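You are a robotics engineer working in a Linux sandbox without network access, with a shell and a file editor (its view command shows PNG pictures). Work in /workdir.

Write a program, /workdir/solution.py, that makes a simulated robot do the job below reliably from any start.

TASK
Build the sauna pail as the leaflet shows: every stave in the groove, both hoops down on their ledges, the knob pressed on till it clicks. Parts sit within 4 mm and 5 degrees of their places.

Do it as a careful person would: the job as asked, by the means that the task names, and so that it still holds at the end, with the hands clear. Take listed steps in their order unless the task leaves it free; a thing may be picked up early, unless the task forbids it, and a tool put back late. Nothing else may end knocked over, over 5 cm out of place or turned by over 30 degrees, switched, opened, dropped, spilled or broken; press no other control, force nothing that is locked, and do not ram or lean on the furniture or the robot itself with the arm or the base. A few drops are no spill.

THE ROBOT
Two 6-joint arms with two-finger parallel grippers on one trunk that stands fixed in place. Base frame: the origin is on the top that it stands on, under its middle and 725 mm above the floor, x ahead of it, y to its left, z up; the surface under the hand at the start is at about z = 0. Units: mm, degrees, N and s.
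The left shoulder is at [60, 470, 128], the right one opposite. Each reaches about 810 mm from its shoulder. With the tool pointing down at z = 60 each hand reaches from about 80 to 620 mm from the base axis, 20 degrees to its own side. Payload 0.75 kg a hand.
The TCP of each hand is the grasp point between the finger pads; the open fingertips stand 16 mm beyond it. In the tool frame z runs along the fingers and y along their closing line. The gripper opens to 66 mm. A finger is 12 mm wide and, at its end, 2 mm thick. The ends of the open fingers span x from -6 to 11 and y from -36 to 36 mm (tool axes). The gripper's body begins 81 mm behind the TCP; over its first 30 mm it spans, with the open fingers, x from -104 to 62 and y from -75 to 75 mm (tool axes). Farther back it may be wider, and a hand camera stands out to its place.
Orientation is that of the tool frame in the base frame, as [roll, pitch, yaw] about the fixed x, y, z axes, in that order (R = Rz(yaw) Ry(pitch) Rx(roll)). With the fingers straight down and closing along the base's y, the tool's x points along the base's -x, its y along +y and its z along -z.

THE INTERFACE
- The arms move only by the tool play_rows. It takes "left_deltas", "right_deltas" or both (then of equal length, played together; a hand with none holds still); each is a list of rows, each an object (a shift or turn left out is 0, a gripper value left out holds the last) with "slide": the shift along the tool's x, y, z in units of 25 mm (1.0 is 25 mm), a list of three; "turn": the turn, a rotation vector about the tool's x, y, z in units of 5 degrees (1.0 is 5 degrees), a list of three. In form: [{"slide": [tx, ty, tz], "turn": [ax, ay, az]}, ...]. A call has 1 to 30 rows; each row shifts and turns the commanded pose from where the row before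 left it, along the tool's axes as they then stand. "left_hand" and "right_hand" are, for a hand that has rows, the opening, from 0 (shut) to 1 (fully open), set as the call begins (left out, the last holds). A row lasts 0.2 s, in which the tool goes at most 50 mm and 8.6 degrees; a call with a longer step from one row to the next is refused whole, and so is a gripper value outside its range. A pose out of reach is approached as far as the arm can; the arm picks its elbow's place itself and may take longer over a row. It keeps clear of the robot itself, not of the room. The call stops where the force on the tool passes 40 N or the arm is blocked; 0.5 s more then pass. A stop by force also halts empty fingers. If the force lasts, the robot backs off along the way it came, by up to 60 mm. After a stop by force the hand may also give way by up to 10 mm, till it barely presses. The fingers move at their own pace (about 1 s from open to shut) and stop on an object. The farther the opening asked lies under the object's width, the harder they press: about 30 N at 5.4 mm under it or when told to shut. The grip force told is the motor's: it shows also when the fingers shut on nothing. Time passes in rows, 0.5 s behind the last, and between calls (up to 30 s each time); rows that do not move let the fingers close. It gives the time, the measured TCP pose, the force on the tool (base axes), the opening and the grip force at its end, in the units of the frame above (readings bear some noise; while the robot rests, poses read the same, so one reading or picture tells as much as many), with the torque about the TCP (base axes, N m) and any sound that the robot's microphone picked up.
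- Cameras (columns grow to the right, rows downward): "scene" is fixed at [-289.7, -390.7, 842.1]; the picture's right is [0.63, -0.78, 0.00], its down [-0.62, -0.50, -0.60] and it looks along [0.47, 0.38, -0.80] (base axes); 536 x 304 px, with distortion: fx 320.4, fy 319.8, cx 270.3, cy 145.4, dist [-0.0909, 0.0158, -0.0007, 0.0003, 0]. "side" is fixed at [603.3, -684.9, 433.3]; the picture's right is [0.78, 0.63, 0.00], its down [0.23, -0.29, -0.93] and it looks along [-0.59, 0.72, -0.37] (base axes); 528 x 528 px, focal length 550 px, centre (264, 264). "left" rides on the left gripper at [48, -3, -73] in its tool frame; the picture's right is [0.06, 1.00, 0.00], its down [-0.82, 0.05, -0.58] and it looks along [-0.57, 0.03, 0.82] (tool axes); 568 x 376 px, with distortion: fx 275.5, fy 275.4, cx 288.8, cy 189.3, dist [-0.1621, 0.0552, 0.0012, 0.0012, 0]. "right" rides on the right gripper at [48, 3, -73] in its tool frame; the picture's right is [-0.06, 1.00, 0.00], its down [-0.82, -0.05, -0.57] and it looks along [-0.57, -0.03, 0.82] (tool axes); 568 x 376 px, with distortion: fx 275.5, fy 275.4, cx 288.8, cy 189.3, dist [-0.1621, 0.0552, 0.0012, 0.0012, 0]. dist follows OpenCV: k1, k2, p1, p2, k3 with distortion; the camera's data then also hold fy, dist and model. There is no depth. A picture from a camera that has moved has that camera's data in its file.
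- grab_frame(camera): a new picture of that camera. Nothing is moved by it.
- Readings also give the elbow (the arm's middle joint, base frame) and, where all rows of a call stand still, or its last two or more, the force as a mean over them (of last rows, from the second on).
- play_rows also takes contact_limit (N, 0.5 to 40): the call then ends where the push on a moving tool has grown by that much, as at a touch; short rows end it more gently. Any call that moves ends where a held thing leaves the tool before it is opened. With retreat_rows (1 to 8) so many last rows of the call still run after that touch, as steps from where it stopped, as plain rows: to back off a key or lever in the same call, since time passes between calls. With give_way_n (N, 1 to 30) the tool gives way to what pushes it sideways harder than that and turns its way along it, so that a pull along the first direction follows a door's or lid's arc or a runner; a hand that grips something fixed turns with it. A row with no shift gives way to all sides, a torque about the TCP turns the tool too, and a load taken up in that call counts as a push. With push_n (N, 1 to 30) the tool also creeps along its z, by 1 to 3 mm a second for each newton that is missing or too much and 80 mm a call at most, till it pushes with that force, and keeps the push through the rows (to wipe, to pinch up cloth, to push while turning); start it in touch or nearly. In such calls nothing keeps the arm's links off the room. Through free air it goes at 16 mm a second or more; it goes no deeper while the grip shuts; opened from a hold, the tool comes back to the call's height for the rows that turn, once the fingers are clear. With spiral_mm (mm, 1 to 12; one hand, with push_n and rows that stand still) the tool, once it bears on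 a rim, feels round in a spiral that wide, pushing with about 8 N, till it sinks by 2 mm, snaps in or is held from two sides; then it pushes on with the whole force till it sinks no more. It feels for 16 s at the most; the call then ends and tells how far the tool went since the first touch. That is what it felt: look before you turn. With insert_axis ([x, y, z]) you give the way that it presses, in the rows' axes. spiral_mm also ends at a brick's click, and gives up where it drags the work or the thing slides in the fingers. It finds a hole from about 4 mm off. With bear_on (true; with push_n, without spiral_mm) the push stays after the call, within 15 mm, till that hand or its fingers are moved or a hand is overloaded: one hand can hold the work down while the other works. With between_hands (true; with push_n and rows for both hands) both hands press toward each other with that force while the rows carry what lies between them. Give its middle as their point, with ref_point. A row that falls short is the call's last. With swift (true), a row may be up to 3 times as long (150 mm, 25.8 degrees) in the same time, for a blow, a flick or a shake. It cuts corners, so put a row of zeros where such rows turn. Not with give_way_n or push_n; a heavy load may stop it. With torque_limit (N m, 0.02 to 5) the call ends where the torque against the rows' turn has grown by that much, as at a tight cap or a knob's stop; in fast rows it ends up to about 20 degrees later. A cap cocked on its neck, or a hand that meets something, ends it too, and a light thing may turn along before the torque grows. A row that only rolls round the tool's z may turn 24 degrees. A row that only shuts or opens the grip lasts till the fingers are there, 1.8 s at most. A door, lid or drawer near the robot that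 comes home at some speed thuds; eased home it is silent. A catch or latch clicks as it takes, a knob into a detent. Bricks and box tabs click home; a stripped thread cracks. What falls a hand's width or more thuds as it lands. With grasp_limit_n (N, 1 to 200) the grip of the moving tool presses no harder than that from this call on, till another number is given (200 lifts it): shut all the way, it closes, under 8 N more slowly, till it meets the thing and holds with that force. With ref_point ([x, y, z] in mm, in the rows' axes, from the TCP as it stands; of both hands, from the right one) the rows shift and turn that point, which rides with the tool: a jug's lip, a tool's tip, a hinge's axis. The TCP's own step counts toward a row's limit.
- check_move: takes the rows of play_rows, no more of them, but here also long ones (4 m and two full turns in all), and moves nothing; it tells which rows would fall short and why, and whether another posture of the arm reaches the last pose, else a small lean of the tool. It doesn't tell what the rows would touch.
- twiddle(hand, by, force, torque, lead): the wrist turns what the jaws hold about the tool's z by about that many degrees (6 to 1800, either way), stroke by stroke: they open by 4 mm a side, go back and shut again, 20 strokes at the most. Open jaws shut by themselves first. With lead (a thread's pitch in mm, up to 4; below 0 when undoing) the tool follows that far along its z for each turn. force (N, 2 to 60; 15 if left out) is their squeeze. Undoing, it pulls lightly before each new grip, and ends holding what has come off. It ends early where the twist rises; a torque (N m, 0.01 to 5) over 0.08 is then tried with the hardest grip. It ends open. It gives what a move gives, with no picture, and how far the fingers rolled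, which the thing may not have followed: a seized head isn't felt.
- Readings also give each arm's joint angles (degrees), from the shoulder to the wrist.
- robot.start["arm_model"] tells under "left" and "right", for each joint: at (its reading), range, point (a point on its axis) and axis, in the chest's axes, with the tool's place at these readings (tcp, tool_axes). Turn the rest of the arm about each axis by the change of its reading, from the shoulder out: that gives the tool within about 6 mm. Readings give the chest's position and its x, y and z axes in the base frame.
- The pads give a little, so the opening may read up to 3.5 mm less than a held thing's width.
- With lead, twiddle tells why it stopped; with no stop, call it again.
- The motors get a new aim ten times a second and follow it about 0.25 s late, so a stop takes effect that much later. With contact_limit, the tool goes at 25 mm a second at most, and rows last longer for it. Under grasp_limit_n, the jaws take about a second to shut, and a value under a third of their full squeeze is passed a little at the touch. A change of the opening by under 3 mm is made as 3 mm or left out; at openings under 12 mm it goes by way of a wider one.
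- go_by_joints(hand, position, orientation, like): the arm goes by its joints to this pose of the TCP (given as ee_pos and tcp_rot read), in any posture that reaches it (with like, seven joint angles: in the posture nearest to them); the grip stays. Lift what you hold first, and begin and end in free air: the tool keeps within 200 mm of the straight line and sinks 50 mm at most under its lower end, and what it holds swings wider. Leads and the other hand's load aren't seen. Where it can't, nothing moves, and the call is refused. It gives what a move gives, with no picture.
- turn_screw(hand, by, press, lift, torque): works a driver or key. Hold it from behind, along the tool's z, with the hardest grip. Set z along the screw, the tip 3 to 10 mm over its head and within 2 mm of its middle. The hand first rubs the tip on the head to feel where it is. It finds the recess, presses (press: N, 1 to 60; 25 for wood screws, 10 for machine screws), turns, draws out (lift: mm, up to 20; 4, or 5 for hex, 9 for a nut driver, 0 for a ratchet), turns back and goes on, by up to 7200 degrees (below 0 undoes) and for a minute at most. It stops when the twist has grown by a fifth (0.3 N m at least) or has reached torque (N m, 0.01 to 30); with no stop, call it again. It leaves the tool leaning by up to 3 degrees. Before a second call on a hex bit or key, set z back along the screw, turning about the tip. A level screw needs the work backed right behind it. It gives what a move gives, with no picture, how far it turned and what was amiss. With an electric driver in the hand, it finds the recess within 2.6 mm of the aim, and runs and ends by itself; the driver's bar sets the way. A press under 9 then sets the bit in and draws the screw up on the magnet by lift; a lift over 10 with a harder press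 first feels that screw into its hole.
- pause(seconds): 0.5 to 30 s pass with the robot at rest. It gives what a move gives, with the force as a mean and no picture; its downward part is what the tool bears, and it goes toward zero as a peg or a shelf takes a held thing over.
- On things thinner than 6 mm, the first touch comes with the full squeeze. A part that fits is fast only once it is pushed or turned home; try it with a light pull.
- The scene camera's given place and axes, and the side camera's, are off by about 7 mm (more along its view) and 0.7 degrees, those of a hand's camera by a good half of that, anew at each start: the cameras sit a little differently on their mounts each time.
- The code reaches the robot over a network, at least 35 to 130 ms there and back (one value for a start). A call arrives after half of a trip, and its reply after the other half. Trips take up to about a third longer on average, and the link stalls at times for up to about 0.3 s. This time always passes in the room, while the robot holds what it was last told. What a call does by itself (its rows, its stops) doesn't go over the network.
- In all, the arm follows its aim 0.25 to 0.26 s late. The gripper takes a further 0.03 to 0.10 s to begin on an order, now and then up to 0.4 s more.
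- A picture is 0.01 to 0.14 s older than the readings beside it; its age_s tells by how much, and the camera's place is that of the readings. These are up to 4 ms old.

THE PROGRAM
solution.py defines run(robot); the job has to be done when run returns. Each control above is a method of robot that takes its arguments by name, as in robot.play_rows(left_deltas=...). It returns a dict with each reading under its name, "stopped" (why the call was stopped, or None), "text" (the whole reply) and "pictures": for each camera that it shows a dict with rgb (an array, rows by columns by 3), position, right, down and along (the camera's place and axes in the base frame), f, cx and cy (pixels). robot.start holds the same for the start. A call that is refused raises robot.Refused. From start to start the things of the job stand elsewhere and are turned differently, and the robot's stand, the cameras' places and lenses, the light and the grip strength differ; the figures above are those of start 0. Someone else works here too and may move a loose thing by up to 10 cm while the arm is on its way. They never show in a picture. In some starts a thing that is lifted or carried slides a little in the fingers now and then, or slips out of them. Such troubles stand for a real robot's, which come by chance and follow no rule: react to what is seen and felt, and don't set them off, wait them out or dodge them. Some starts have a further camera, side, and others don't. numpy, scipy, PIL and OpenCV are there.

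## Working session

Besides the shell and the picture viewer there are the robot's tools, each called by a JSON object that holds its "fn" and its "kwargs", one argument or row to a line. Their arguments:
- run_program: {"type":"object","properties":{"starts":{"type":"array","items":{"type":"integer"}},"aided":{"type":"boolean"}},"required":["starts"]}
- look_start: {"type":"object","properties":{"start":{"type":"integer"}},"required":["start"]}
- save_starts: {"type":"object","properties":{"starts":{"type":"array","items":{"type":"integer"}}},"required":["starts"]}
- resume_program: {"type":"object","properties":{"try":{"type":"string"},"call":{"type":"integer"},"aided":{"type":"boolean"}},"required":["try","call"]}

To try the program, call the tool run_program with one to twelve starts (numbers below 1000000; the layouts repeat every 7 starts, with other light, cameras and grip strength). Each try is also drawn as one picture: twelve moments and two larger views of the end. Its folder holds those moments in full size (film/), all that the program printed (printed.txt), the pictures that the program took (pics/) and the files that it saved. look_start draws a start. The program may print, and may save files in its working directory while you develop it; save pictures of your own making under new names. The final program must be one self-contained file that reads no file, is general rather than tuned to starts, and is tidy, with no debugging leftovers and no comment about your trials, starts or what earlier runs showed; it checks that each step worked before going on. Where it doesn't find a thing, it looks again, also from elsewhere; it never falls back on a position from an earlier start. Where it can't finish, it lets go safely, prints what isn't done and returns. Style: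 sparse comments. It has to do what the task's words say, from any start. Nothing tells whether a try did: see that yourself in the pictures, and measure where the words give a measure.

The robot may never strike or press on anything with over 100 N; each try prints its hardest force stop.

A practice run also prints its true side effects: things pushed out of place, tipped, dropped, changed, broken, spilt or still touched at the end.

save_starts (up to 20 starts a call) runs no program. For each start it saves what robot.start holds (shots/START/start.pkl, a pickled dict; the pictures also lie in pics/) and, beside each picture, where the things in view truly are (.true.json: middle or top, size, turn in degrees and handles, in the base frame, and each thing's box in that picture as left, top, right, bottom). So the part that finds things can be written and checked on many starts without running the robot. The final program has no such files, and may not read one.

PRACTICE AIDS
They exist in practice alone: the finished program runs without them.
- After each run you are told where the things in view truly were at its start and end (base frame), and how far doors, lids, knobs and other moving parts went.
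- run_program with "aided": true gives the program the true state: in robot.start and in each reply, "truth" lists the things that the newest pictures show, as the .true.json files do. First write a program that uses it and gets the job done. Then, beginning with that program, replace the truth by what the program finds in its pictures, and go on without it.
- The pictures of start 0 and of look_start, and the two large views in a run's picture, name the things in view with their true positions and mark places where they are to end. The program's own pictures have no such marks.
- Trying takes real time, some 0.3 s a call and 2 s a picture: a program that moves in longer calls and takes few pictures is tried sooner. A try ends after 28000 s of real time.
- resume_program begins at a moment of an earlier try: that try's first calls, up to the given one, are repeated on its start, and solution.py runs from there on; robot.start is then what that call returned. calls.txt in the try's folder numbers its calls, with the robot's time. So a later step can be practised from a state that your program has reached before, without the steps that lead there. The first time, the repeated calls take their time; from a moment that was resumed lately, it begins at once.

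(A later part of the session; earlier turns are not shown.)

```bash
cd /workdir; sed -n 1,520p solution.py
```

```text
"""Builds the sauna pail: handle stave, eleven staves, copper hoop, black hoop, knob."""
import copy
import itertools

import cv2
import numpy as np
from scipy.spatial import ConvexHull
from scipy.spatial.transform import Rotation


class Trouble(Exception):
    """A step that did not work."""


# ---------------------------------------------------------------- geometry

UP, FLAT = np.array([0., 0., 1.]), np.array([1., 1., 0.])
DOWN = np.diag([-1., 1., -1.])


def vec(*a):
    return np.array(a, float)


def norm(v):
    return float(np.linalg.norm(v))


def unit(v):
    return v / np.linalg.norm(v, axis=-1, keepdims=True)


def heading(a):
    return vec(np.cos(np.radians(a)), np.sin(np.radians(a)), 0)


def bearing(v):
    return float(np.degrees(np.arctan2(v[1], v[0])))


def wrap(a, period=360.):
    return (a + period / 2) % period - period / 2


def rot_x(a):
    c, s = np.cos(np.radians(a)), np.sin(np.radians(a))
    return np.array([[1, 0, 0], [0, c, -s], [0, s, c]])


def rot_y(a):
    c, s = np.cos(np.radians(a)), np.sin(np.radians(a))
    return np.array([[c, 0, s], [0, 1, 0], [-s, 0, c]])


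def rot_z(a):
    c, s = np.cos(np.radians(a)), np.sin(np.radians(a))
    return np.array([[c, -s, 0], [s, c, 0], [0, 0, 1]])


def rot_of(v):
    return cv2.Rodrigues(np.radians(np.asarray(v, float)))[0]


def turn_of(R):
    return np.degrees(Rotation.from_matrix(R).as_rotvec())


class Pose:
    def __init__(self, p=(0, 0, 0), R=np.eye(3)):
        self.p, self.R = np.array(p, float), R

    def __matmul__(self, other):
        return Pose(self(other.p), self.R @ other.R)

    def __call__(self, points):
        return np.asarray(points) @ self.R.T + self.p

    def inv(self):
        return Pose(-self.R.T @ self.p, self.R.T)

    def shifted(self, d):
        return Pose(self.p + d, self.R)

    def nudged(self, x):
        """Shifted by x[:3] and turned by x[3:], both in its own axes."""
        return self @ Pose(x[:3], rot_of(x[3:6]))

    def towards(self, other, t):
        return Pose(self.p + t * (other.p - self.p), self.R @ rot_of(t * turn_of(self.R.T @ other.R)))

    def gap(self, other):
        return norm(other.p - self.p), norm(turn_of(self.R.T @ other.R))


def standing(x, y, z, yaw):
    return Pose((x, y, z), rot_z(yaw))


def at_height(pose, z):
    return pose.shifted((z - pose.p[2]) * UP)


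def level(pose, z):
    return standing(*pose.p[:2], z, bearing(pose.R[:, 0]))


def slant(pose):
    return float(np.degrees(np.arccos(min(pose.R[2, 2], 1))))


def leaning(towards, tilt, yaw):
    """The tool's axes: turned by yaw from straight down, then with the wrist tipped toward a bearing."""
    return rot_of(tilt * heading(towards + 90)) @ rot_z(yaw) @ DOWN


# ---------------------------------------------------------------- arms

UPPER_ARM, FOREARM, HAND = vec(59.55, 0, 300), 300., 199.8
JOINT_LOW = vec(-60, -100, 26, -170, 5, -171)
JOINT_HIGH = vec(76.0, 66, 174, 170, 122, 171)  # farther in, the waist meets the robot's body
FULL_OPEN = 66.
TIP = vec(3, 0, 16)


class Load:
    """What a hand holds: its pose in the tool's frame, where it was taken, and the least opening that it fills."""

    def __init__(self, shape, pose, origin, width):
        self.shape, self.pose, self.origin, self.width = shape, pose, origin, width


class Arm:
    """One arm. Poses are true ones: the joint readings plus the calibrated offsets."""

    def __init__(self, robot, name):
        self.robot, self.name = robot, name
        self.side = 1 if name == 'left' else -1
        start = robot.start
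        self.shoulder = vec(*start['arm_model'][name]['point'][1]) + vec(*start['chest position'])
        self.offsets = np.zeros(6)
        self.opening, self.load, self.clicked = FULL_OPEN, None, False
        self.read(start)
        self.command = self.reading
        self.stated_mount = self.reading.inv() @ picture_pose(start['pictures'][name])
        self.mount = self.stated_mount

    def forward(self, q, jacobian=False):
        s = -self.side
        waist = rot_z(s * q[0])
        elbow = self.shoulder + waist @ rot_y(q[1]) @ UPPER_ARM
        fore = waist @ rot_y(q[1] + q[2])
        wrist = elbow + FOREARM * fore[:, 2]
        hand = fore @ rot_z(s * q[3]) @ rot_y(q[4])
        pose = Pose(wrist + HAND * hand[:, 2], hand @ rot_z(s * q[5]))
        if not jacobian:
            return pose
        axes = np.array([s * UP, waist[:, 1], waist[:, 1], s * fore[:, 2], hand[:, 1], s * hand[:, 2]])
        levers = pose.p - np.array([self.shoulder, self.shoulder, elbow, wrist, wrist, wrist])
        return pose, np.vstack([np.radians(np.cross(axes, levers)).T, axes.T])

    def inverse(self, pose):
        s = -self.side
        w = pose.p - HAND * pose.R[:, 2] - self.shoulder
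        upper, lean = norm(UPPER_ARM), np.degrees(np.arctan2(UPPER_ARM[0], UPPER_ARM[2]))
        bend = np.arccos(np.clip((w @ w - upper ** 2 - FOREARM ** 2) / (2 * upper * FOREARM), -1, 1))
        shoulder = np.degrees(np.arctan2(norm(w[:2]), w[2])
                              - np.arctan2(FOREARM * np.sin(bend), upper + FOREARM * np.cos(bend))) - lean
        elbow = np.degrees(bend) + lean
        M = (rot_z(bearing(w)) @ rot_y(shoulder + elbow)).T @ pose.R
        return vec(s * bearing(w), shoulder, elbow, s * bearing(M[:2, 2]),
                   np.degrees(np.arccos(np.clip(M[2, 2], -1, 1))), s * bearing((-M[2, 0], M[2, 1])))

    def joints_for(self, pose):
        return self.inverse(pose) - self.offsets

    def slack(self, pose):
        """Degrees left to the nearest joint limit; below 0 where the pose is out of reach."""
        q = self.joints_for(pose)
        return float(min((q - JOINT_LOW).min(), (JOINT_HIGH - q).min()))

    @property
    def pose(self):
        return self.forward(self.q + self.offsets)

    def read(self, reply):
        key = self.name + '_'
        self.reading = Pose(reply[key + 'ee_pos'],
                            Rotation.from_euler('xyz', reply[key + 'tcp_rot'], degrees=True).as_matrix())
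        self.width = reply[key + 'width']
        self.force = vec(*reply.get(key + 'mean force', reply[key + 'force']))
        q = vec(*reply[key + 'joint angles'])[[0, 1, 3, 4, 5, 6]]
        pose, J = self.forward(q, True)
        miss = np.r_[self.reading.p - pose.p, turn_of(self.reading.R @ pose.R.T), np.zeros(6)]
        weight = np.r_[[.5] * 3, [1.] * 9]
        self.q = q + np.linalg.lstsq(np.vstack([J, np.eye(6)]) * weight[:, None], miss * weight, rcond=None)[0]

    @staticmethod
    def lags(q):
        """How far friction and weight leave each joint from its command, moving up and moving down in angle."""
        load = np.sin(np.radians(q[1] + 11))
        return vec(-.14, .55 * load - .1, .15, -.1, -.28, -.18), vec(.15, 1.4 * load + 1.55, .8, .11, .05, .17)

    def commands_for(self, path):
        """Commanded poses that make the joints follow the path in spite of their friction."""
        held = self.inverse(self.command)
        rising, falling = self.lags(self.q)
        lag = np.clip(self.q - held, rising - .3, falling + .3)
        at, commands = self.q, []
        for i, q in enumerate(path):
            step = q - at
            rising, falling = self.lags(q)
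            lag = np.where(step > .04, rising, np.where(step < -.04, falling, lag))
            if i == 0 and abs(at - lag - held).max() > .8:
                commands.append(at - lag)
            at = np.where(abs(step) > .04, q, at)
            commands.append(at - lag)
        return [self.forward(np.minimum(q, JOINT_HIGH + .5)) for q in commands]

    def rows_to(self, commands):
        """Rows in the steps that the robot rounds them to, each with the commanded pose it leads to."""
        rows, last = [], self.command
        for goal in commands:
            shift, turn = last.gap(goal)
            parts, begin = int(max(shift / 48, turn / 8.3)) + 1, last
            for i in range(1, parts + 1):
                delta = last.inv() @ begin.towards(goal, i / parts)
                step = np.r_[delta.p.round(1), turn_of(delta.R).round(2)]
                last = last.nudged(step)
                rows.append(({'slide': (step[:3] / 25).tolist(), 'turn': (step[3:] / 5).tolist()}, last))
        return rows

    def take(self, reply, command):
        """Takes in a reply. Returns whether the rows ran to their end."""
        self.read(reply)
        short = any(line.startswith(self.name + ' hand out of reach') for line in reply['text'].split('\n'))
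        done = not (reply['stopped'] or short)
        self.command = command if done else self.reading
        self.clicked |= 'snap' in reply['text'] or 'click' in reply['text']
        if self.load and self.width < self.load.width:
            name, self.load = self.load.shape.name, None
            raise Trouble(f'the {name} slipped out of the {self.name} hand')
        return done

    def send(self, commands, rest=1, opening=None, **options):
        rows = self.rows_to(commands + [commands[-1]] * rest)
        if opening is not None:
            self.opening = opening
        options[self.name + '_hand'] = self.opening / FULL_OPEN
        for i in range(0, len(rows), 30):
            part = rows[i:i + 30]
            reply = self.robot.play_rows(**{self.name + '_deltas': [row for row, _ in part]}, **options)
            if not self.take(reply, part[-1][1]):
                return False
        return True

    def jump(self, goal):
        """By the robot's own planner, after which the commanded pose is known exactly."""
        q = self.joints_for(goal)
        command = self.forward(q)
        reply = self.robot.go_by_joints(
            hand=self.name, position=command.p.tolist(), like=np.insert(q, 2, 0).tolist(),
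            orientation=Rotation.from_matrix(command.R).as_euler('xyz', degrees=True).tolist())
        return self.take(reply, command)

    def path(self, goals, step=20.):
        """Joint angles along straight lines through the goals, rolling the way round that the wrist allows."""
        last, path = self.pose, []
        for goal in goals:
            change = self.joints_for(goal) - self.joints_for(last)
            roll = self.side * (change[5] - change[0])
            unrolled = Pose(goal.p, rot_z(-roll) @ goal.R)
            shift, turn = last.gap(unrolled)
            n = int(max(shift / step, (turn + abs(roll)) / min(7., step / 2))) + 1
            for t in np.arange(1, n + 1) / n:
                between = last.towards(unrolled, t)
                path.append(self.joints_for(Pose(between.p, rot_z(t * roll) @ between.R)))
            last = goal
        return path

    def line(self, *goals, step=20., **options):
        path = self.path(goals, step)
        if not self.send(self.commands_for(path), **options) and self.pose.gap(goals[-1])[0] > 25:
            raise Trouble(f'the {self.name} arm was stopped on its way')

    def within_reach(self, pose, toward, slack=2.):
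        """The pose, drawn level toward a point as far as needed."""
        way = (toward - pose.p) * FLAT
        poses = [pose.shifted(t * way) for t in np.linspace(0, 1, 60)]
        return next((pose for pose in poses if self.slack(pose) > slack), poses[-1])

    def grip(self, opening):
        self.load = None
        self.send([self.command], rest=5, opening=opening)

    def grasp(self, shape, thing, low, high):
        """Shuts on a thing at this pose; it has to leave an opening between low and high."""
        opening, pose = self.opening, self.pose.inv() @ thing
        self.grip(0)
        if not low < self.width < high:
            self.grip(opening)
            raise Trouble(f'the {self.name} hand missed the {shape.name}')
        self.load = Load(shape, pose, thing, low)

    def holding_at(self, thing):
        return thing @ self.load.pose.inv()

    @property
    def held(self):
        return self.pose @ self.load.pose

    def inch(self, goal, point, shift, gain=.5, **options):
        """A small shift that also takes out a share of what a point of the tool now misses of its goal."""
        miss = goal(point) - self.pose(point)
        sweep = np.radians(-self.side * np.cross(UP, self.pose(point) - self.shoulder))  # per degree of the waist
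        sideways = miss @ unit(sweep)
        rising, falling = self.lags(self.q)
        play = self.q[0] - self.inverse(self.command)[0] - (rising if sideways > 0 else falling)[0]
        play *= .7 * (abs(sideways) > .35 and abs(play) > .08)
        done = self.send([self.command.shifted(shift + gain * miss + play * sweep)], rest=2, **options)
        return done

    def lower(self, goal, point, heights, gain=.5):
        """Straight down to the first height above the goal, then on to the others in short, corrected steps."""
        self.line(goal.shifted((heights[0] + 8) * UP), goal.shifted(heights[0] * UP), step=6, rest=2)
        for i, (high, low) in enumerate(zip(heights, heights[1:])):
            self.inch(goal.shifted(high * UP), point, (low - high) * UP, gain if i else .8)
            if (self.pose(point) - goal(point))[2] > low + 4:
                raise Trouble(f'the {self.name} hand met something on its way down')

    def press(self, depth, force, step=3., drift=vec(0, 0, 0)):
        """Down by at most the depth, till something clicks or bears the force."""
        start, free, self.clicked = self.pose(TIP), self.force, False
        for i in range(30):
            miss = start + i * drift - self.pose(TIP)
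            if self.clicked or (self.force - free)[2] > force or miss[2] > depth:
                break
            if not self.send([self.command.shifted(np.clip(.3 * miss, -1, 1) * FLAT + drift - step * UP)], rest=2):
                break

    def look(self):
        picture = self.robot.grab_frame(camera=self.name)['pictures'][self.name]
        view = View(picture)
        self.q = view.q = self.inverse(view.pose @ self.stated_mount.inv())
        view.pose = self.pose @ self.mount
        view.fingers = [(FINGERS[s], self.pose @ Pose((0, s * self.width / 2, 0))) for s in (1, -1)]
        return view


# ---------------------------------------------------------------- pictures

BRIGHT = vec(1, 1, 1) / 3


def picture_pose(picture):
    axes = np.array([picture['right'], picture['down'], picture['along']], float).T
    return Pose(picture['position'], Rotation.from_matrix(axes).as_matrix())


def sample(image, uv):
    flat = np.asarray(uv, np.float32).reshape(-1, 2)
    grid = np.resize(flat, (len(flat) // 1024 + 1, 1024, 2)) if len(flat) else np.zeros((1, 1, 2), np.float32)
    values = cv2.remap(image, grid, None, cv2.INTER_LINEAR, borderMode=cv2.BORDER_REPLICATE)
    return values.reshape(-1, *image.shape[2:])[:len(flat)].reshape(*uv.shape[:-1], *image.shape[2:])


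class View:
    def __init__(self, picture):
        self.rgb = np.asarray(picture['rgb'], np.float32)
        self.pose = picture_pose(picture)
        self.focal = vec(picture['f'], picture.get('fy', picture['f']))
        self.middle = vec(picture['cx'], picture['cy'])
        self.dist = vec(*picture.get('dist', [0] * 5))
        self.size = vec(self.rgb.shape[1], self.rgb.shape[0])
        self.smooth = cv2.GaussianBlur(self.rgb, (0, 0), .7)
        self.fingers = []

    def project(self, points, pose=None):
        pose = pose or self.pose
        c = (np.asarray(points) - pose.p) @ pose.R
        z = np.maximum(c[..., 2], 1.)
        x, y = c[..., 0] / z, c[..., 1] / z
        r = np.minimum(x * x + y * y, 3.)
        k1, k2, p1, p2, k3 = self.dist
        d = 1 + r * (k1 + r * (k2 + r * k3))
        return self.middle + self.focal * np.stack([x * d + 2 * p1 * x * y + p2 * (r + 2 * x * x),
                                                    y * d + p1 * (r + 2 * y * y) + 2 * p2 * x * y], -1)

    def inside(self, uv, margin=3):
        return np.all((uv > margin) & (uv < self.size - 1 - margin), axis=-1)

    def hidden(self, points, others=()):
        mask = ~self.inside(self.project(points))
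        for shape, pose in [*self.fingers, *others]:
            back = pose.inv()
            mask[~mask] = shape.hides(back(points[~mask]), back(self.pose.p), shape.margin)
        return mask


class Shape:
    """Points on a thing's edges with the two faces that meet there, and the convex blocks that it is made of.

    A thing with a tint is known by its silhouette, being that way off the colour around it.
    The tops of a pale thing are brighter than what lies around them.
    """

    def __init__(self, *hulls, name='', pitch=4., tint=None, pale=False, margin=.8):
        self.name, self.margin, self.tint, self.pale = name, margin, tint, pale
        self.rows = np.zeros((0, 4, 3))
        hulls = [ConvexHull(corners) for corners in hulls]
        self.blocks = [np.unique(hull.equations.round(4), axis=0) for hull in hulls]
        for hull in hulls:
            for i, facet in enumerate(hull.simplices):
                for k, j in enumerate(hull.neighbors[i]):
                    faces = hull.equations[[i, j], :3]
                    if i < j and faces[0] @ faces[1] < .9999:
                        self.add_line(*hull.points[np.delete(facet, k)], *faces, pitch)
        for block in self.blocks:
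            point, _, first, second = self.rows.transpose(1, 0, 2)
            covered = [((point + .3 * (a - 1.5 * b)) @ block[:, :3].T + block[:, 3]).max(1) < 0
                       for a, b in ((first, second), (second, first))]
            self.rows = self.rows[~(covered[0] | covered[1]) | ((first * second).sum(1) > .6)]

    @staticmethod
    def joined(parts, pale=False):
        whole = Shape(tint=parts[0][0].tint, pale=pale)
        for shape, pose in parts:
            rows = shape.rows @ pose.R.T
            rows[:, 0] += pose.p
            whole.rows = np.concatenate([whole.rows, rows])
            for block in shape.blocks:
                normals = block[:, :3] @ pose.R.T
                whole.blocks.append(np.c_[normals, block[:, 3] - normals @ pose.p])
        return whole

    def only(self, keep):
        part = copy.copy(self)
        part.rows = self.rows[keep(self.rows[:, 0])]
        return part

    def tinted(self, tint):
        twin = copy.copy(self)
        twin.tint = tint
        return twin

    def add_line(self, a, b, first, second, pitch):
        n = max(1, round(norm(b - a) / pitch))
        rows = [[a + (b - a) * (i + .5) / n, (b - a) / n, first, second] for i in range(n)]
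        self.rows = np.concatenate([self.rows, rows])

    def add_circle(self, radius, z, outward, upward, pitch=2.5):
        for a in np.linspace(0, 360, round(2 * np.pi * radius / pitch), endpoint=False):
            row = [radius * heading(a) + z * UP, pitch * heading(a + 90), upward * UP, outward * heading(a)]
            self.rows = np.concatenate([self.rows, [row]])
        return self

    def hides(self, points, eye, margin):
        mask = np.zeros(len(points), bool)
        for block in self.blocks:
            near, far = points @ block[:, :3].T + block[:, 3] - margin, block[:, :3] @ eye + block[:, 3] - margin
            t = near / (near - far + 1e-9)
            enter, leave = np.where(near > 0, t, 0).max(1), np.where(far > 0, t, 1).min(1)
            mask |= (enter < leave) & ~((near > 0) & (far > 0)).any(1)
        return mask


class Outline:
    """The edges of a shape that a view should show, as points some 3 pixels apart."""

    def __init__(self, view, shape, pose, others=(), above=-np.inf):
        self.view = view
        point, tangent, first, second = shape.rows.transpose(1, 0, 2)
        eye = pose.inv()(view.pose.p)
        a, b = (unit(eye - point) * first).sum(1), (unit(eye - point) * second).sum(1)
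        sharp = ((first * second).sum(1) < .6) & (shape.tint is None)
        keep = ((a * b < 0) | (sharp & (np.minimum(a, b) > .12))) & (pose(point)[:, 2] > above)
        uv = view.project(pose(point))
        along = 10 * (view.project(pose(point + .1 * tangent)) - uv)
        keep &= np.diff(np.cumsum(np.linalg.norm(along, axis=1) * keep) // 3, prepend=0) > 0
        keep[keep] = ~shape.hides(point[keep], eye, -.05)
        keep[keep] = ~view.hidden(pose(point[keep]), others)
        self.points, uv, along = point[keep], uv[keep], unit(along[keep])
        self.across = along[:, ::-1] * (-1, 1)
        top = (np.maximum(first[:, 2], second[:, 2]) > .99)[keep] & shape.pale
        out = (first + second)[keep] - np.outer(top, UP)
        self.across *= np.sign(((view.project(pose(self.points + .2 * out)) - uv) * self.across).sum(1))[:, None]
        self.signed, self.tint = (top, BRIGHT) if shape.tint is None else (np.ones_like(top), shape.tint)

    def contrast(self, uv, half=1.):
        shape = (-1,) + (1,) * (uv.ndim - 2)
        across = self.across.reshape(*shape, 2)
        step = sample(self.view.smooth, uv - half * across) - sample(self.view.smooth, uv + half * across)
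        return np.where(self.signed.reshape(shape), step @ self.tint, np.linalg.norm(step, axis=-1) / 3 ** .5)

    def match(self, pose, reach):
        uv = self.view.project(pose(self.points))
        steps = np.arange(-reach - .5, reach + .6, .5)
        at, along = uv[:, None] + self.across[:, None] * steps[:, None], self.across[:, None, ::-1] * (-1, 1)
        c = sum(self.contrast(at + k * along) for k in (-1, 0, 1)) / 3
        low, mid, high = c[:, :-2], c[:, 1:-1], c[:, 2:]
        merit = np.sqrt(np.maximum(mid, 0)) * ((mid >= low) & (mid > high)) * np.exp(-(steps[1:-1] / reach) ** 2)
        best = np.arange(len(uv)), merit.argmax(1)
        bend = np.minimum(low[best] - 2 * mid[best] + high[best], -1e-6)
        shift = steps[1:-1][best[1]] + np.clip(.25 * (low[best] - high[best]) / bend, -.5, .5)
        self.found = uv + self.across * shift[:, None]
        self.weight = np.clip((mid[best] - 4) / 20, 0, 1) * (merit[best] > 0)

    def misses(self, pose):
        return ((self.view.project(pose(self.points)) - self.found) * self.across).sum(1)


def solve(residuals, x, sigma, weight=1., scale=np.inf, rounds=4):
    """Robust least squares in which each unknown is also drawn to 0 by its sigma. Gives the covariance too."""
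    x, prior = np.array(x, float), np.diag(1 / np.asarray(sigma, float) ** 2)
    for _ in range(rounds):
        r = residuals(x)
        J = np.array([residuals(x + d) - r for d in np.eye(len(x)) * .01]) / .01
        weighted = J * weight / (1 + (r / scale) ** 2)
        spread = np.linalg.inv(weighted @ J.T + prior)
        x -= spread @ (weighted @ r + prior @ x)
    return x, spread
```

```bash
cd /workdir; sed -n 521,1050p solution.py
```

```text
class Fit:
    """A thing's pose fitted to its edges in a view. sigma: how well the guess is known, in its own axes."""

    def __init__(self, view, shapes, guess, sigma, others=(), above=-np.inf, reaches=(5, 3, 2, 1.5)):
        x = np.zeros(6)
        for reach in reaches:
            outlines = [Outline(view, shape, guess.nudged(x), others, above) for shape in shapes]
            for outline in outlines:
                outline.match(guess.nudged(x), reach)
            weight = np.concatenate([outline.weight for outline in outlines])

            def misses(x):
                return np.concatenate([outline.misses(guess.nudged(x)) for outline in outlines])
            x, self.spread = solve(misses, x, sigma, 2 * weight, reach / 3, rounds=3)
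        self.pose, self.outlines = guess.nudged(x), outlines
        good = (abs(misses(x)) < .8) & (weight > .15)
        upright = np.concatenate([abs(outline.across[:, 0]) > .7 for outline in outlines])
        self.count, self.share = int(good.sum()), good.sum() / max(len(good), 1)
        worth = 1 / (15 + np.where(upright, upright.sum(), (~upright).sum()))  # edges that run the rarer way count more
        self.merit = worth @ good / (worth.sum() + .05)


def slid(view, shape, pose, span, others=(), above=-np.inf, turns=(0,)):
    """The pose, shifted over the table and turned, at which the shape's edges have the most contrast."""
    outline = Outline(view, shape, pose, others, above)
    if not len(outline.points):
        return pose
    grain = norm(pose(outline.points.mean(0)) - view.pose.p) / view.focal[0]
    ticks = np.arange(-span, span + .01, max(2 * grain, span / 16))
    shifts = np.stack([*np.meshgrid(ticks, ticks), np.zeros((len(ticks),) * 2)], -1).reshape(-1, 3)
    best = []
    for turn in turns:
        turned = Pose(pose.p, rot_z(turn) @ pose.R)
        uv = view.project(turned(outline.points)[:, None] + shifts)
        score = (np.sqrt(np.clip(outline.contrast(uv, max(1.5, np.diff(ticks)[0] / grain * .7)), 0, 90))
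                 * view.inside(uv)).mean(0)
        best.append((score.max(), turned.shifted(shifts[score.argmax()])))
    return max(best, key=lambda b: b[0])[1]


def combined(x=(0,), y=(0,), z=(0,), roll=(0,), pitch=(0,)):
    return np.array(list(itertools.product(x, y, z, roll, pitch, [0])), float)


def likeliest(outline, pose, moves, cost, count):
    """Moves, each unlike the others, after which the edges that they shift have the most contrast."""
    if not len(outline.points):
        return
    turns = Rotation.from_rotvec(moves[:, 3:], degrees=True).as_matrix()
    uv = outline.view.project(pose((turns @ outline.points.T).transpose(2, 0, 1) + moves[:, :3]))
    weight = np.clip((uv * outline.across[:, None]).sum(-1).std(1), .01, 10) ** 2
    score = weight @ (np.sqrt(np.clip(outline.contrast(uv, 2.), 0, 40)) * outline.view.inside(uv))
    score = score / (score.max() + 1e-9) - cost
    for _ in range(count):
        if score.max() > 0:
            best = score.argmax()
            score[(abs(moves - moves[best]) < 2.5).all(1)] = 0
            yield best


def refit(view, shape, pose, pivot, moves, sigma, others=(), above=-np.inf):
    """The best fit near the pose or near the likeliest of some moves about a pivot; far moves have to fit better."""
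    centred, guess = Shape.joined([(shape, Pose(-pivot))]), pose @ Pose(pivot)
    cost = .003 * abs(moves / sigma).sum(1)
    fits = [(0, Fit(view, [centred], guess, sigma, others, above, (6, 4, 2.5, 1.5)))]
    for i in likeliest(Outline(view, centred, guess, others, above), guess, moves, cost, 8):
        fits.append((.01 + cost[i], Fit(view, [centred], guess.nudged(moves[i]), sigma, others, above, (4, 2.5, 1.5))))
    fit = max(fits, key=lambda f: f[1].merit - f[0])[1]
    fit.pose = fit.pose @ Pose(-pivot)
    return fit


# ---------------------------------------------------------------- the parts and the fingers

RIM_Z, FLOOR_Z, DISC_APOTHEM, RING_OUTER = 32., 6., 74.7, 95.
STAVE_INNER, STAVE_HEIGHT, STAVE_HALF_ANGLE = 75., 128., 14.8
STAVE_STEPS = ((0, 58, 90.75), (58, 98, 87.9), (98, STAVE_HEIGHT, 85.))  # from, to, outer radius
NECK_Z, PEG_Z, PEG_X = 185., 197., 4.35
RACK_Z, SLAT_HEIGHT = 12., 13.
HOOP_HEIGHT, HOOP_WALL = 18., 2.4
SLOT_RADIUS, TOP_Z = 75.1, FLOOR_Z + STAVE_HEIGHT
KNOB_HEIGHT = 28.
COPPER, BLACK, NOT_GREEN = vec(.4, -.3, -.4), vec(-.1, -.7, 0), vec(.7, -1.6, .7)


def prism(outline, low, high):
    return [(x, y, z) for x, y in outline for z in (low, high)]


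def box(x, y, z):
    return [(a, b, c) for a in x for b in y for c in z]


def stave_blocks():
    """In the stave's own frame: the foot's inner edge runs along y through the origin, and x points outward."""
    half = STAVE_INNER * np.tan(np.radians(STAVE_HALF_ANGLE))
    angles = np.linspace(-STAVE_HALF_ANGLE, STAVE_HALF_ANGLE, 7)
    return [prism([(0, half), (0, -half)] + [(r * heading(a))[:2] - (STAVE_INNER, 0) for a in angles], low, high)
            for low, high, r in STAVE_STEPS]


def handle_blocks():
    thick = (0, 2 * PEG_X)
    return [box(thick, (-17.5, 17.5), [STAVE_HEIGHT]) + box(thick, (-11, 11), [150]), box(thick, (-11, 11), (150, NECK_Z)),
            prism([(4 * heading(a))[:2] + (PEG_X, 0) for a in range(0, 360, 30)], NECK_Z, PEG_Z)]


def finger_corners(side, gap=0.):
    corners = np.array([(-1.7, 0, 16), (7.9, 0, 16), (-1.7, 3.2, 16), (7.9, 3.2, 16),
                        (-23.5, 5.9, -45), (17.2, 5.5, -38), (-23.5, 25, -45), (19.2, 25, -38)])
    return (corners + (0, gap / 2, 0)) * (1, side, 1)


def slot(k):
    """A stave's place in the pail's frame, whose origin is the middle of the disc's top."""
    return Pose(R=rot_z(30 * k)) @ Pose((SLOT_RADIUS, 0, FLOOR_Z - RIM_Z))


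class Hoop(Shape):
    """In its own frame, whose origin is the middle of its lower edge."""

    def __init__(self, name, radius, ledge, tint):
        super().__init__(name=name, tint=tint, margin=2.)
        self.radius, self.ledge = radius, ledge
        self.pinch = vec(radius - HOOP_WALL / 2, 0, 0)
        piece = Shape(box((radius - 1.8, radius - 1.4), (-12, 12), (1.5, HOOP_HEIGHT - 1.5)))
        self.blocks = Shape.joined([(piece, Pose(R=rot_z(a))) for a in range(0, 360, 15)]).blocks
        self.add_circle(radius, 17.5, 1, 1).add_circle(radius, .8, 1, -1).add_circle(radius - HOOP_WALL, HOOP_HEIGHT, -1, 1)


COPPER_HOOP, BLACK_HOOP = Hoop('copper hoop', 91.5, 58., COPPER), Hoop('black hoop', 88.5, 98., BLACK)
STAVE = Shape(*stave_blocks(), name='stave', pitch=.8)
HANDLE = Shape(*stave_blocks(), *handle_blocks(), name='handle stave', pitch=.8)
WALL = Shape.joined([(HANDLE.only(lambda p: p[:, 2] > STAVE_HEIGHT + 1), slot(0))] + [
    (STAVE.only(lambda p: (p[:, 2] > STAVE_HEIGHT - .1) & (abs(p[:, 1]) < 18)), slot(k)) for k in range(1, 12)], pale=True)
WALL.margin = -.5
KNOB = Shape([r * heading(a) + z * UP for r, z in ((10.8, 0), (15.2, 6), (15.6, 21), (12, KNOB_HEIGHT))
              for a in range(0, 360, 12)], name='knob', pitch=1.2)
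PEG = Shape.joined([(HANDLE.only(lambda p: p[:, 2] > STAVE_HEIGHT + 1), Pose((-PEG_X, 0, -PEG_Z)))])
DISC = Shape(prism([(DISC_APOTHEM / np.cos(np.radians(15)) * heading(15 + 30 * k))[:2] for k in range(12)],
                   FLOOR_Z - RIM_Z, 0), pale=True).only(lambda p: p[:, 2] > -.1)
BULK = Shape(prism([(104 * heading(a))[:2] for a in range(0, 360, 30)], -RIM_Z, TOP_Z - RIM_Z))
RING = Shape(tint=COPPER).add_circle(RING_OUTER - .8, -.5, 1, 1)
FINGERS = {s: Shape(finger_corners(s), box((-30, 24), (5 * s, 60 * s), (-70, -38)), margin=1.2) for s in (1, -1)}
OPEN_FINGERS = Shape(finger_corners(1, FULL_OPEN), finger_corners(-1, FULL_OPEN),
                     pitch=2.5, tint=-BRIGHT).only(lambda p: p[:, 2] > -30)
FINGER_BACKS = np.array(box((-2, 8), (-3, 3), [16]) + box((-8, 11), (-10, 10), [-2]) + box((-16, 15), (-18, 18), [-22]), float)
HAND_BODY = np.array(box((-24, 20), (-47, 47), [-42]) + box((-28, 28), (-75, -40, 0, 40, 75), (-75, -111))
                     + box([62], (-14, 14), (-60, -90)) + box((-104, -65), (-25, 25), (-81, -130))
                     + box((-35, 35), (-35, 35), (-150, -200)), float)


# ---------------------------------------------------------------- finding things

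class Plan:
    """A view redrawn from above, for things at one height."""

    def __init__(self, view, middle, span, z, grain, others=()):
        ticks = np.arange(-span, span + .01, grain)
        self.grain = grain
        self.points = np.stack([*np.meshgrid(middle[0] + ticks, middle[1] + ticks), np.full((len(ticks),) * 2, z)], -1)
        self.rgb = sample(view.smooth, view.project(self.points))
        self.seen = ~view.hidden(self.points.reshape(-1, 3), others).reshape(self.rgb.shape[:2])
        self.seen &= unit(self.points - view.pose.p) @ view.pose.R[:, 2] > .5

    def kernel_points(self, span):
        ticks = np.arange(-(span // self.grain), span // self.grain + 1) * self.grain
        return np.stack(np.meshgrid(ticks, ticks), -1)

    def mean(self, values, kernel, needed=.5):
        """The mean of the values under the kernel at each place; nan where too little of it is in view."""
        kernel = np.float32(kernel / kernel.sum())
        seen, total = (cv2.filter2D(np.float32(a), -1, kernel, borderType=cv2.BORDER_CONSTANT)
                       for a in (self.seen, values * self.seen))
        return np.where(seen > needed, total / np.maximum(seen, .01), np.nan)

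    def match(self, shape, turns, middle, span):
        """Where and how turned the shape's edges in this plane best fit edges that are brighter inside."""
        light = cv2.GaussianBlur(np.log(self.rgb.mean(-1) + 20), (0, 0), 1.3 / self.grain)
        slope = np.stack(np.gradient(light, self.grain)[::-1])
        slope = np.float32(slope / (np.linalg.norm(slope, axis=0) + .03) * self.seen)
        point, _, first, second = shape.rows.transpose(1, 0, 2)
        inward, half = -unit((first + second)[:, :2]), int(np.linalg.norm(point[:, :2], axis=1).max() / self.grain) + 2
        found = []
        for turn in turns:
            R, kernel = rot_z(turn)[:2, :2], np.zeros((2 * half + 1, 2 * half + 1, 2), np.float32)
            column, row = (point[:, :2] @ R.T / self.grain + half).round().astype(int).T
            np.add.at(kernel, (row, column), inward @ R.T / len(point))
            score = sum(cv2.filter2D(slope[i], -1, kernel[..., i], borderType=cv2.BORDER_CONSTANT) for i in (0, 1))
            found.append((*self.best(score, middle, span), turn))
        place, score, turn = max(found, key=lambda f: f[1])
        return Pose(place, rot_z(turn)), score

    def best(self, score, middle, span):
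        near = np.linalg.norm(self.points[..., :2] - middle[:2], axis=-1) < span
        score = np.where(near & ~np.isnan(score), score, -1e3)
        at = np.unravel_index(score.argmax(), score.shape)
        return self.points[at], score[at]


def log_colours(rgb):
    """Brightness, red over green and green over blue, which a change of exposure only shifts or leaves alone."""
    r, g, b = np.moveaxis(np.log(rgb + 8), -1, 0)
    return g, r - g, g - b


def spot_disc(view, middle, span, heights=(0,)):
    """Roughly where the bright disc within the copper ring is, and how well it stands out."""
    found = []
    for height in heights:
        plan = Plan(view, middle, span + 100, RIM_Z + height, 2.5)
        light, red, _ = log_colours(plan.rgb)
        r = np.linalg.norm(plan.kernel_points(115), axis=-1)
        inner, brim, groove, ring, table = (r < 64), (r > 64) & (r < 74), (r > 78) & (r < 88), (r > 84) & (r < 96), r > 102
        score = (np.minimum(plan.mean(light, inner, .4), plan.mean(light, brim, .4)) - plan.mean(light, groove, .4)
                 + plan.mean(red, ring, .4) - plan.mean(red, table & (r < 114), .3))
        found.append(plan.best(score, middle, span))
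    return max(found, key=lambda f: f[1])


def fit_disc(view, middle, span, sigma):
    place, score = spot_disc(view, middle, span, sigma[2] * np.linspace(-1.6, 1.6, 5))
    if score > .5:
        guess = slid(view, DISC, Pose(place), 4, turns=range(-15, 15, 5))
        fit = Fit(view, [DISC], guess, sigma, reaches=(9, 7, 5, 3, 2, 1.5))
        if fit.share > .8 and fit.count > 40:
            return fit


def spot_hoop(view, hoop, middle, span, others):
    plan = Plan(view, middle, span + 115, HOOP_HEIGHT / 2, 2., others)
    tone = np.log(plan.rgb + 8) @ hoop.tint
    r = np.linalg.norm(plan.kernel_points(hoop.radius + 22), axis=-1) - hoop.radius + HOOP_WALL / 2
    wall, inside, outside = (plan.mean(tone, abs(r - at) < 3, .4) for at in (0, -13, 13))
    return plan.best(wall - np.maximum(inside, outside), middle, span)[0]


def fit_hoop(view, hoop, middle, span, others):
    """The hoop's pose: lying flat or, where that fits poorly, with one side up on something."""
    def lowest(tilt):
        return hoop.radius * np.sin(np.radians(tilt))

    def merit(fit):
        return fit.share - (fit is not flat) * (.06 + .008 * abs(fit.pose.p[2] - lowest(slant(fit.pose))))

    place = spot_hoop(view, hoop, middle, span, others) * FLAT
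    fit = flat = Fit(view, [hoop], Pose(place), (5, 5, 1, .3, .3, .01), others, reaches=(7, 4, 2.5, 1.5))
    for tilt, towards in itertools.product((8, 18, 30, 45) if flat.share < .8 else (), range(0, 360, 30)):
        guess = slid(view, hoop, Pose(place + lowest(tilt) * UP, rot_of(tilt * heading(towards))), 25 + tilt, others)
        fit = max(fit, Fit(view, [hoop], guess, (5, 5, 3, 4, 4, .01), others, reaches=(6, 4, 2.5, 1.5)), key=merit)
    if fit.share < .55 or fit.count < 60:
        return None
    return level(fit.pose, 0) if fit.pose.p[2] < 6 else at_height(fit.pose, max(fit.pose.p[2], lowest(slant(fit.pose))))


def spot_knob(view, middle, span, others):
    plan = Plan(view, middle, span + 40, KNOB_HEIGHT / 2, 2., others)
    _, red, yellow = log_colours(plan.rgb)
    tone = red - .5 * yellow
    points = plan.kernel_points(36)
    r, way = np.linalg.norm(points, axis=-1), np.arctan2(points[..., 1], points[..., 0]) // (np.pi / 3)
    around = np.sort(np.nan_to_num([plan.mean(tone, (r > 24) & (r < 34) & (way == i)) for i in range(-3, 3)]), axis=0)
    return plan.best(plan.mean(tone, r < 13, .8) - around[-2], middle, span)


def fit_knob(view, middle, span, others):
    place, score = spot_knob(view, middle, span, others)
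    fit = Fit(view, [KNOB], Pose(place * FLAT), (5, 5, 1.5, .5, .5, .01), reaches=(9, 5, 3, 1.5))
    if score > .12 and fit.share > .5:
        return fit


def rack_layout(with_handle):
    """The staves of a rack in its own frame, which lies on their feet and is turned as they are."""
    return [(HANDLE if with_handle and (x, y) == (-50, 30) else STAVE, Pose((x - 5, y, 0)))
            for x in (-50, 0, 50) for y in (30, -30)]


def fit_rack(view, parts, middle, span):
    tops = Shape.joined([part for part in parts if part[0] is STAVE]).only(lambda p: p[:, 2] > STAVE_HEIGHT - .1)
    plan = Plan(view, middle, span + 90, RACK_Z + STAVE_HEIGHT, 1.5)
    pose, score = plan.match(tops, range(-132, -47, 3), middle, span)
    fit = Fit(view, [Shape.joined(parts, pale=True)], pose.shifted(-STAVE_HEIGHT * UP), (4, 4, 3, .7, .7, 3), above=35)
    if score > .35 and fit.share > .6:
        return fit


def fit_mount(arm, views):
    """Where the hand's camera really sits, from the outline of the open fingers."""
    view = copy.copy(views[0])
    view.smooth = np.sort([v.smooth for v in views], axis=0)[-2:].mean(0)
    view.pose, view.fingers = arm.stated_mount, []
    fit = Fit(view, [OPEN_FINGERS], Pose(), (5, 5, 5, .3, .3, .3), reaches=(45, 30, 20, 12, 6, 3, 2))
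    return fit.pose.inv() @ arm.stated_mount if fit.share > .6 else None


def calibrate(sightings):
    """The pail's pose, the joint and camera offsets that bring the sightings of it together, and how many agree.

    A sighting is an arm, its joint readings and the disc's pose in its camera's frame.
    """
    arms = list(dict.fromkeys(arm for arm, _, _ in sightings))
    arm, q, disc = sightings[0]
    first = arm.forward(q + arm.offsets) @ arm.mount @ disc
    known = np.concatenate([[0, 0, 0]] + [np.r_[arm.offsets, np.zeros(6)] for arm in arms])

    def pail(x):
        return standing(first.p[0] + x[0], first.p[1] + x[1], RIM_Z, bearing(first.R[:, 0]) + x[2])

    def misses(x):
        rows, back = [], pail(x).inv()
        for arm, q, disc in sightings:
            own = x[3 + 12 * arms.index(arm):][:12]
            miss = back @ arm.forward(q + own[:6]) @ arm.mount.nudged(own[6:]) @ disc
            rows.append(np.r_[miss.p / .5, miss.R[:2, 2] / np.radians(.3), wrap(bearing(miss.R[:, 0]), 30) / .2])
        return np.ravel(rows)

    sigma = [100] * 3 + ([2, 2, 2, 4, 4, 6] + [.7] * 3 + [.2] * 3) * len(arms)
    x, _ = solve(misses, known, sigma, rounds=3)
    x, spread = solve(misses, x, sigma, scale=3)
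    agreeing = int((abs(misses(x)).reshape(-1, 6).max(1) < 6).sum())
    return pail(x), {arm: x[3 + 12 * i:][:12] for i, arm in enumerate(arms)}, agreeing


# ---------------------------------------------------------------- the job

FOOT = vec(8, 0, 0)  # the middle of a stave's foot
CARRY_Z = 155.  # a foot at this height passes over every plain stave
STAVE_SLIPS = combined(y=range(-7, 8), z=range(-18, 7), roll=range(-7, 8))
HOOP_SLIPS = combined(z=range(-14, 5, 2), roll=range(-9, 10, 2), pitch=range(-10, 5, 2))
PEG_SHIFTS = combined(range(-9, 10), range(-9, 10), (-2, 0, 2))
KNOB_SLIPS = combined(range(-6, 7, 2), range(-6, 7, 2), range(-12, 5, 2))


def stave_grip(shape, side, tilt):
    """The tool in a stave's frame, pinching its faces, with camera and wrist toward one side of it."""
    x, z = (5, 102) if shape is STAVE else (PEG_X, 144)
    return Pose((x, 0, z + tilt / 10), leaning(90 * side, tilt, 90 * side - 180)) @ Pose(-TIP)


class Job:
    def __init__(self, robot):
        self.robot = robot
        self.left, self.right = self.arms = Arm(robot, 'left'), Arm(robot, 'right')
        self.pail = self.pail_at_first = None
        self.knob = self.presser = None  # the knob's pose once it is on the peg, and the arm that put it there
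        self.racks = {}
        self.racked = {arm: rack_layout(arm is self.left) for arm in self.arms}
        self.placed = {}  # slot: shape and pose in the pail's frame
        self.carried = set()  # hoops that have been taken toward the pail

    def other(self, arm):
        return self.left if arm is self.right else self.right

    def scene(self):
        picture = self.robot.grab_frame(camera='scene')['pictures']['scene']
        return View(picture)

    def park(self, arm):
        goal = Pose((250, 400 * arm.side, 310), DOWN)
        if arm.pose.gap(goal)[0] > 30:
            if arm.pose.p[2] < 200:
                arm.line(arm.pose.shifted(50 * UP), step=12)
            arm.line(arm.within_reach(at_height(arm.pose, max(arm.pose.p[2], 255)), goal.p), step=30)
            arm.line(goal, step=35, opening=FULL_OPEN)

    def put_back(self, arm):
        shape, origin = arm.load.shape, arm.load.origin
        stave, home = shape in (STAVE, HANDLE), arm.holding_at(origin)
        if norm((arm.pose.p - home.p)[:2]) > 15:
            height = home.p[2] + (CARRY_Z - RACK_Z if stave else 225)
            arm.line(arm.within_reach(at_height(arm.pose, height), home.p), at_height(home, height))
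        if stave:
            for x, y in ((0, 0), (0, 0), (1.5, 0), (-1.5, 0), (0, 1.5), (0, -1.5)):
                arm.line(arm.holding_at(origin.shifted(32 * UP)), step=10, rest=2)
                self.see_held(arm, arm.look())
                if self.seat_stave(arm, origin @ Pose((x, y, 0)), SLAT_HEIGHT):
                    break
        else:
            arm.lower(home, TIP, (20, 14, 7, 1))
        arm.grip(min(arm.width + 20, FULL_OPEN))

    def let_go(self):
        """Puts what the hands hold back where it was taken, and parks them."""
        for arm in sorted(self.arms, key=lambda arm: bool(arm.load)):
            if arm.load:
                self.put_back(arm)
            self.park(arm)

    def attempt(self, step, *args, tries=4):
        for left in reversed(range(tries)):
            try:
                return step(*args)
            except Trouble as trouble:
                if not left:
                    raise
                print(f'Trying again, as {trouble}.')
                self.let_go()

    def vantage(self, arm, target, axes, distance, above=12.):
        """The tool's pose from which its camera sees the target, so many degrees above the picture's middle."""
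        camera = axes @ arm.mount.R
        return Pose(target - distance * camera @ rot_x(above)[:, 2], camera) @ arm.mount.inv()

    def standing_staves(self):
        return ([(shape, self.pail @ pose) for shape, pose in self.placed.values()]
                + [(shape, rack @ pose) for arm, rack in self.racks.items() for shape, pose in self.racked[arm]])

    def room(self, points):
        """How far the points keep from the trunk, the racks and the pail."""
        columns = [((0, 0), 45, 500), (self.pail.p, RING_OUTER, TOP_Z if self.placed else RIM_Z)]
        if self.placed:
            columns.append(((self.pail @ slot(0)).p, 28, FLOOR_Z + PEG_Z))
        gaps = [np.maximum(np.linalg.norm(points[:, :2] - middle[:2], axis=1) - radius, points[:, 2] - top)
                for middle, radius, top in columns]
        gaps += [(abs(rack.inv()(points)) - (75, 60, STAVE_HEIGHT if self.racked[arm] else SLAT_HEIGHT)).max(1)
                 for arm, rack in self.racks.items()]
        return np.min(gaps)

    def strain(self, arm, *tools, opening=None):
        """A cost for poses that are out of reach or too near to something. With an opening, the fingers count too."""
        body = np.concatenate([tool(HAND_BODY) for tool in tools])
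        room = min(self.room(body), body[:, 2].min())
        if opening:
            room = min(room, *(self.room(tool(FINGER_BACKS + np.sign(FINGER_BACKS) * (0, opening / 2, 0))) for tool in tools))
        return 20 * max(2 - min(map(arm.slack, tools)), 0) + 4 * max(10 - room, 0)

    # ------------------------------------------------------------ getting ready

    def calibrate(self):
        """Finds the pail's bottom and, from many views of it, what the joint readings are off by."""
        for arm in self.arms:
            arm.jump(arm.pose.shifted(20 * UP))
            self.park(arm)
        sightings = []
        for arm in self.arms:
            own = self.sight_disc(arm)
            _, corrections, agreeing = calibrate(own) if own else (None, None, 0)
            if agreeing < max(4, len(own) - 1):
                raise Trouble(f'the {arm.name} hand got no steady view of the bottom')
            arm.offsets = corrections[arm][:6]
            sightings += own
        pail, corrections, agreeing = calibrate(sightings)
        if agreeing < len(sightings) - 2:
            raise Trouble('the hands do not agree on where the bottom is')
        self.pail = self.pail_at_first = standing(*pail.p, wrap(bearing(pail.R[:, 0]), 30))
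        for arm in self.arms:
            arm.offsets, arm.mount = corrections[arm][:6], arm.mount.nudged(corrections[arm][6:])

    def sight_disc(self, arm):
        middle, _ = spot_disc(self.scene(), vec(190, 0, RIM_Z), 220)
        views, sightings = [], []
        for towards, tilt, yaw in ((20, 22, 0), (70, 30, 45), (60, 25, 100), (20, 28, 60), (-10, 32, 5),
                                   (10, 30, -45), (45, 22, -90), (75, 30, -30)):
            goals = (self.vantage(arm, middle, leaning(towards * arm.side, t, yaw * arm.side), 275, 14)
                     for t in (tilt, tilt + 7, tilt + 14))
            goal = next((goal for goal in goals if arm.slack(goal) > 0 and goal.p[2] > 170), None)
            if goal:
                if not views:
                    arm.line(arm.within_reach(at_height(goal, 280), arm.shoulder, 8), step=35)
                arm.line(goal, step=30, rest=2)
                views.append(arm.look())
        self.park(arm)
        if views:
            arm.mount = fit_mount(arm, views) or arm.mount
        for view in views:
            view.pose = arm.forward(view.q) @ arm.mount
            fit = fit_disc(view, middle, 110, (30, 30, 20, 6, 6, 15))
            if fit:
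                sightings.append((arm, view.q, view.pose.inv() @ fit.pose))
        return sightings

    def find_rack(self, arm):
        middle = vec(self.pail_at_first.p[0] + 60, self.pail_at_first.p[1] + 240 * arm.side, RACK_Z + STAVE_HEIGHT)
        for shift, yaw in ((0, 0), (0, 60), (60, -30), (-60, 20)):
            target = middle + (0, shift, 0)
            goal = self.vantage(arm, target, leaning(30 * arm.side, 10, yaw * arm.side), 230, 18)
            arm.line(arm.within_reach(goal, arm.shoulder + (200, 0, 0)), step=30, rest=2)
            fit = fit_rack(arm.look(), self.racked[arm], target, 120)
            if fit:
                self.racks[arm] = level(fit.pose, RACK_Z)
                return
        raise Trouble(f'the {arm.name} rack was not found')

    def see_pail(self, view, held=(), needed=.42):
        """Brings the pail's pose up to date from a close view. Tells whether the view agrees with it."""
        def walled(points):
            return np.isin(np.round(np.arctan2(points[:, 1], points[:, 0]) * 6 / np.pi) % 12, list(self.placed))

        shapes = [RING, DISC.only(lambda p: ~walled(p)), Shape.joined([(DISC.only(walled), Pose())])]
        others = [(shape, pose @ Pose((1, 0, 0))) for shape, pose in self.standing_staves()] + list(held)
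        guesses = [level(self.pail, RIM_Z) @ Pose(R=rot_z(turn)) for turn in ([0] if self.placed else (0, 6, -6, 12, -12))]
        fit = max((Fit(view, shapes, guess, (3, 3, .5, .15, .15, 1.5), others, reaches=(8, 5, 2.5, 1.5)) for guess in guesses),
                  key=lambda fit: fit.share)
        agrees = fit.share > needed and fit.count > 12 and (not self.placed or norm(fit.pose.p - self.pail.p) < 6)
        if agrees:
            self.pail = fit.pose
        return agrees

    def find_pail(self, arm):
        """Looks for the pail afresh, as it may have been moved."""
        for yaw, tilt in ((0, 20), (60, 25), (-60, 25)):
            goal = self.vantage(arm, self.pail.p, leaning(40 * arm.side, tilt, yaw * arm.side), 370, 14)
            arm.line(arm.within_reach(at_height(arm.pose, 260), goal.p), arm.within_reach(goal, arm.shoulder + (250, 0, 0)),
                     step=25, rest=2, opening=FULL_OPEN)
            view, before = arm.look(), self.pail
            if self.placed:
                whole = Shape.joined([*self.placed.values(), (DISC, Pose())])
                for span in (110, 10):
                    self.pail = slid(view, whole, self.pail, span, turns=range(-15, 16, 3))
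            else:
                fit = fit_disc(view, self.pail.p, 130, (10, 10, 2, .5, .5, 15))
                self.pail = standing(*fit.pose.p, wrap(bearing(fit.pose.R[:, 0]) - 10, 30) + 10) if fit else before
            if self.see_pail(view):
                return
            self.pail = before
        raise Trouble('the pail was not found')

    def move_pail(self):
        """Draws the empty pail a little away from the trunk, so that the arms reach every slot."""
        arm, (left, right) = self.right, (self.racks[arm].p[1] for arm in self.arms)
        free = max((left - right) / 2 - 205, 0)
        goal = standing(min(238, self.pail_at_first.p[0] + 68), (left + right) / 2 - np.clip((left + right) / 2, -free, free), RIM_Z, 15)
        for tried in range(6):
            grip = Pose(R=rot_z(-25 - bearing(self.pail.R[:, 0]))) @ Pose((93.1, 0, 5), leaning(0, 0, 90))
            arm.line((level(self.pail, RIM_Z) @ grip).shifted(150 * UP), step=30, opening=40, rest=2)
            if not self.see_pail(arm.look()):
                self.find_pail(arm)
```

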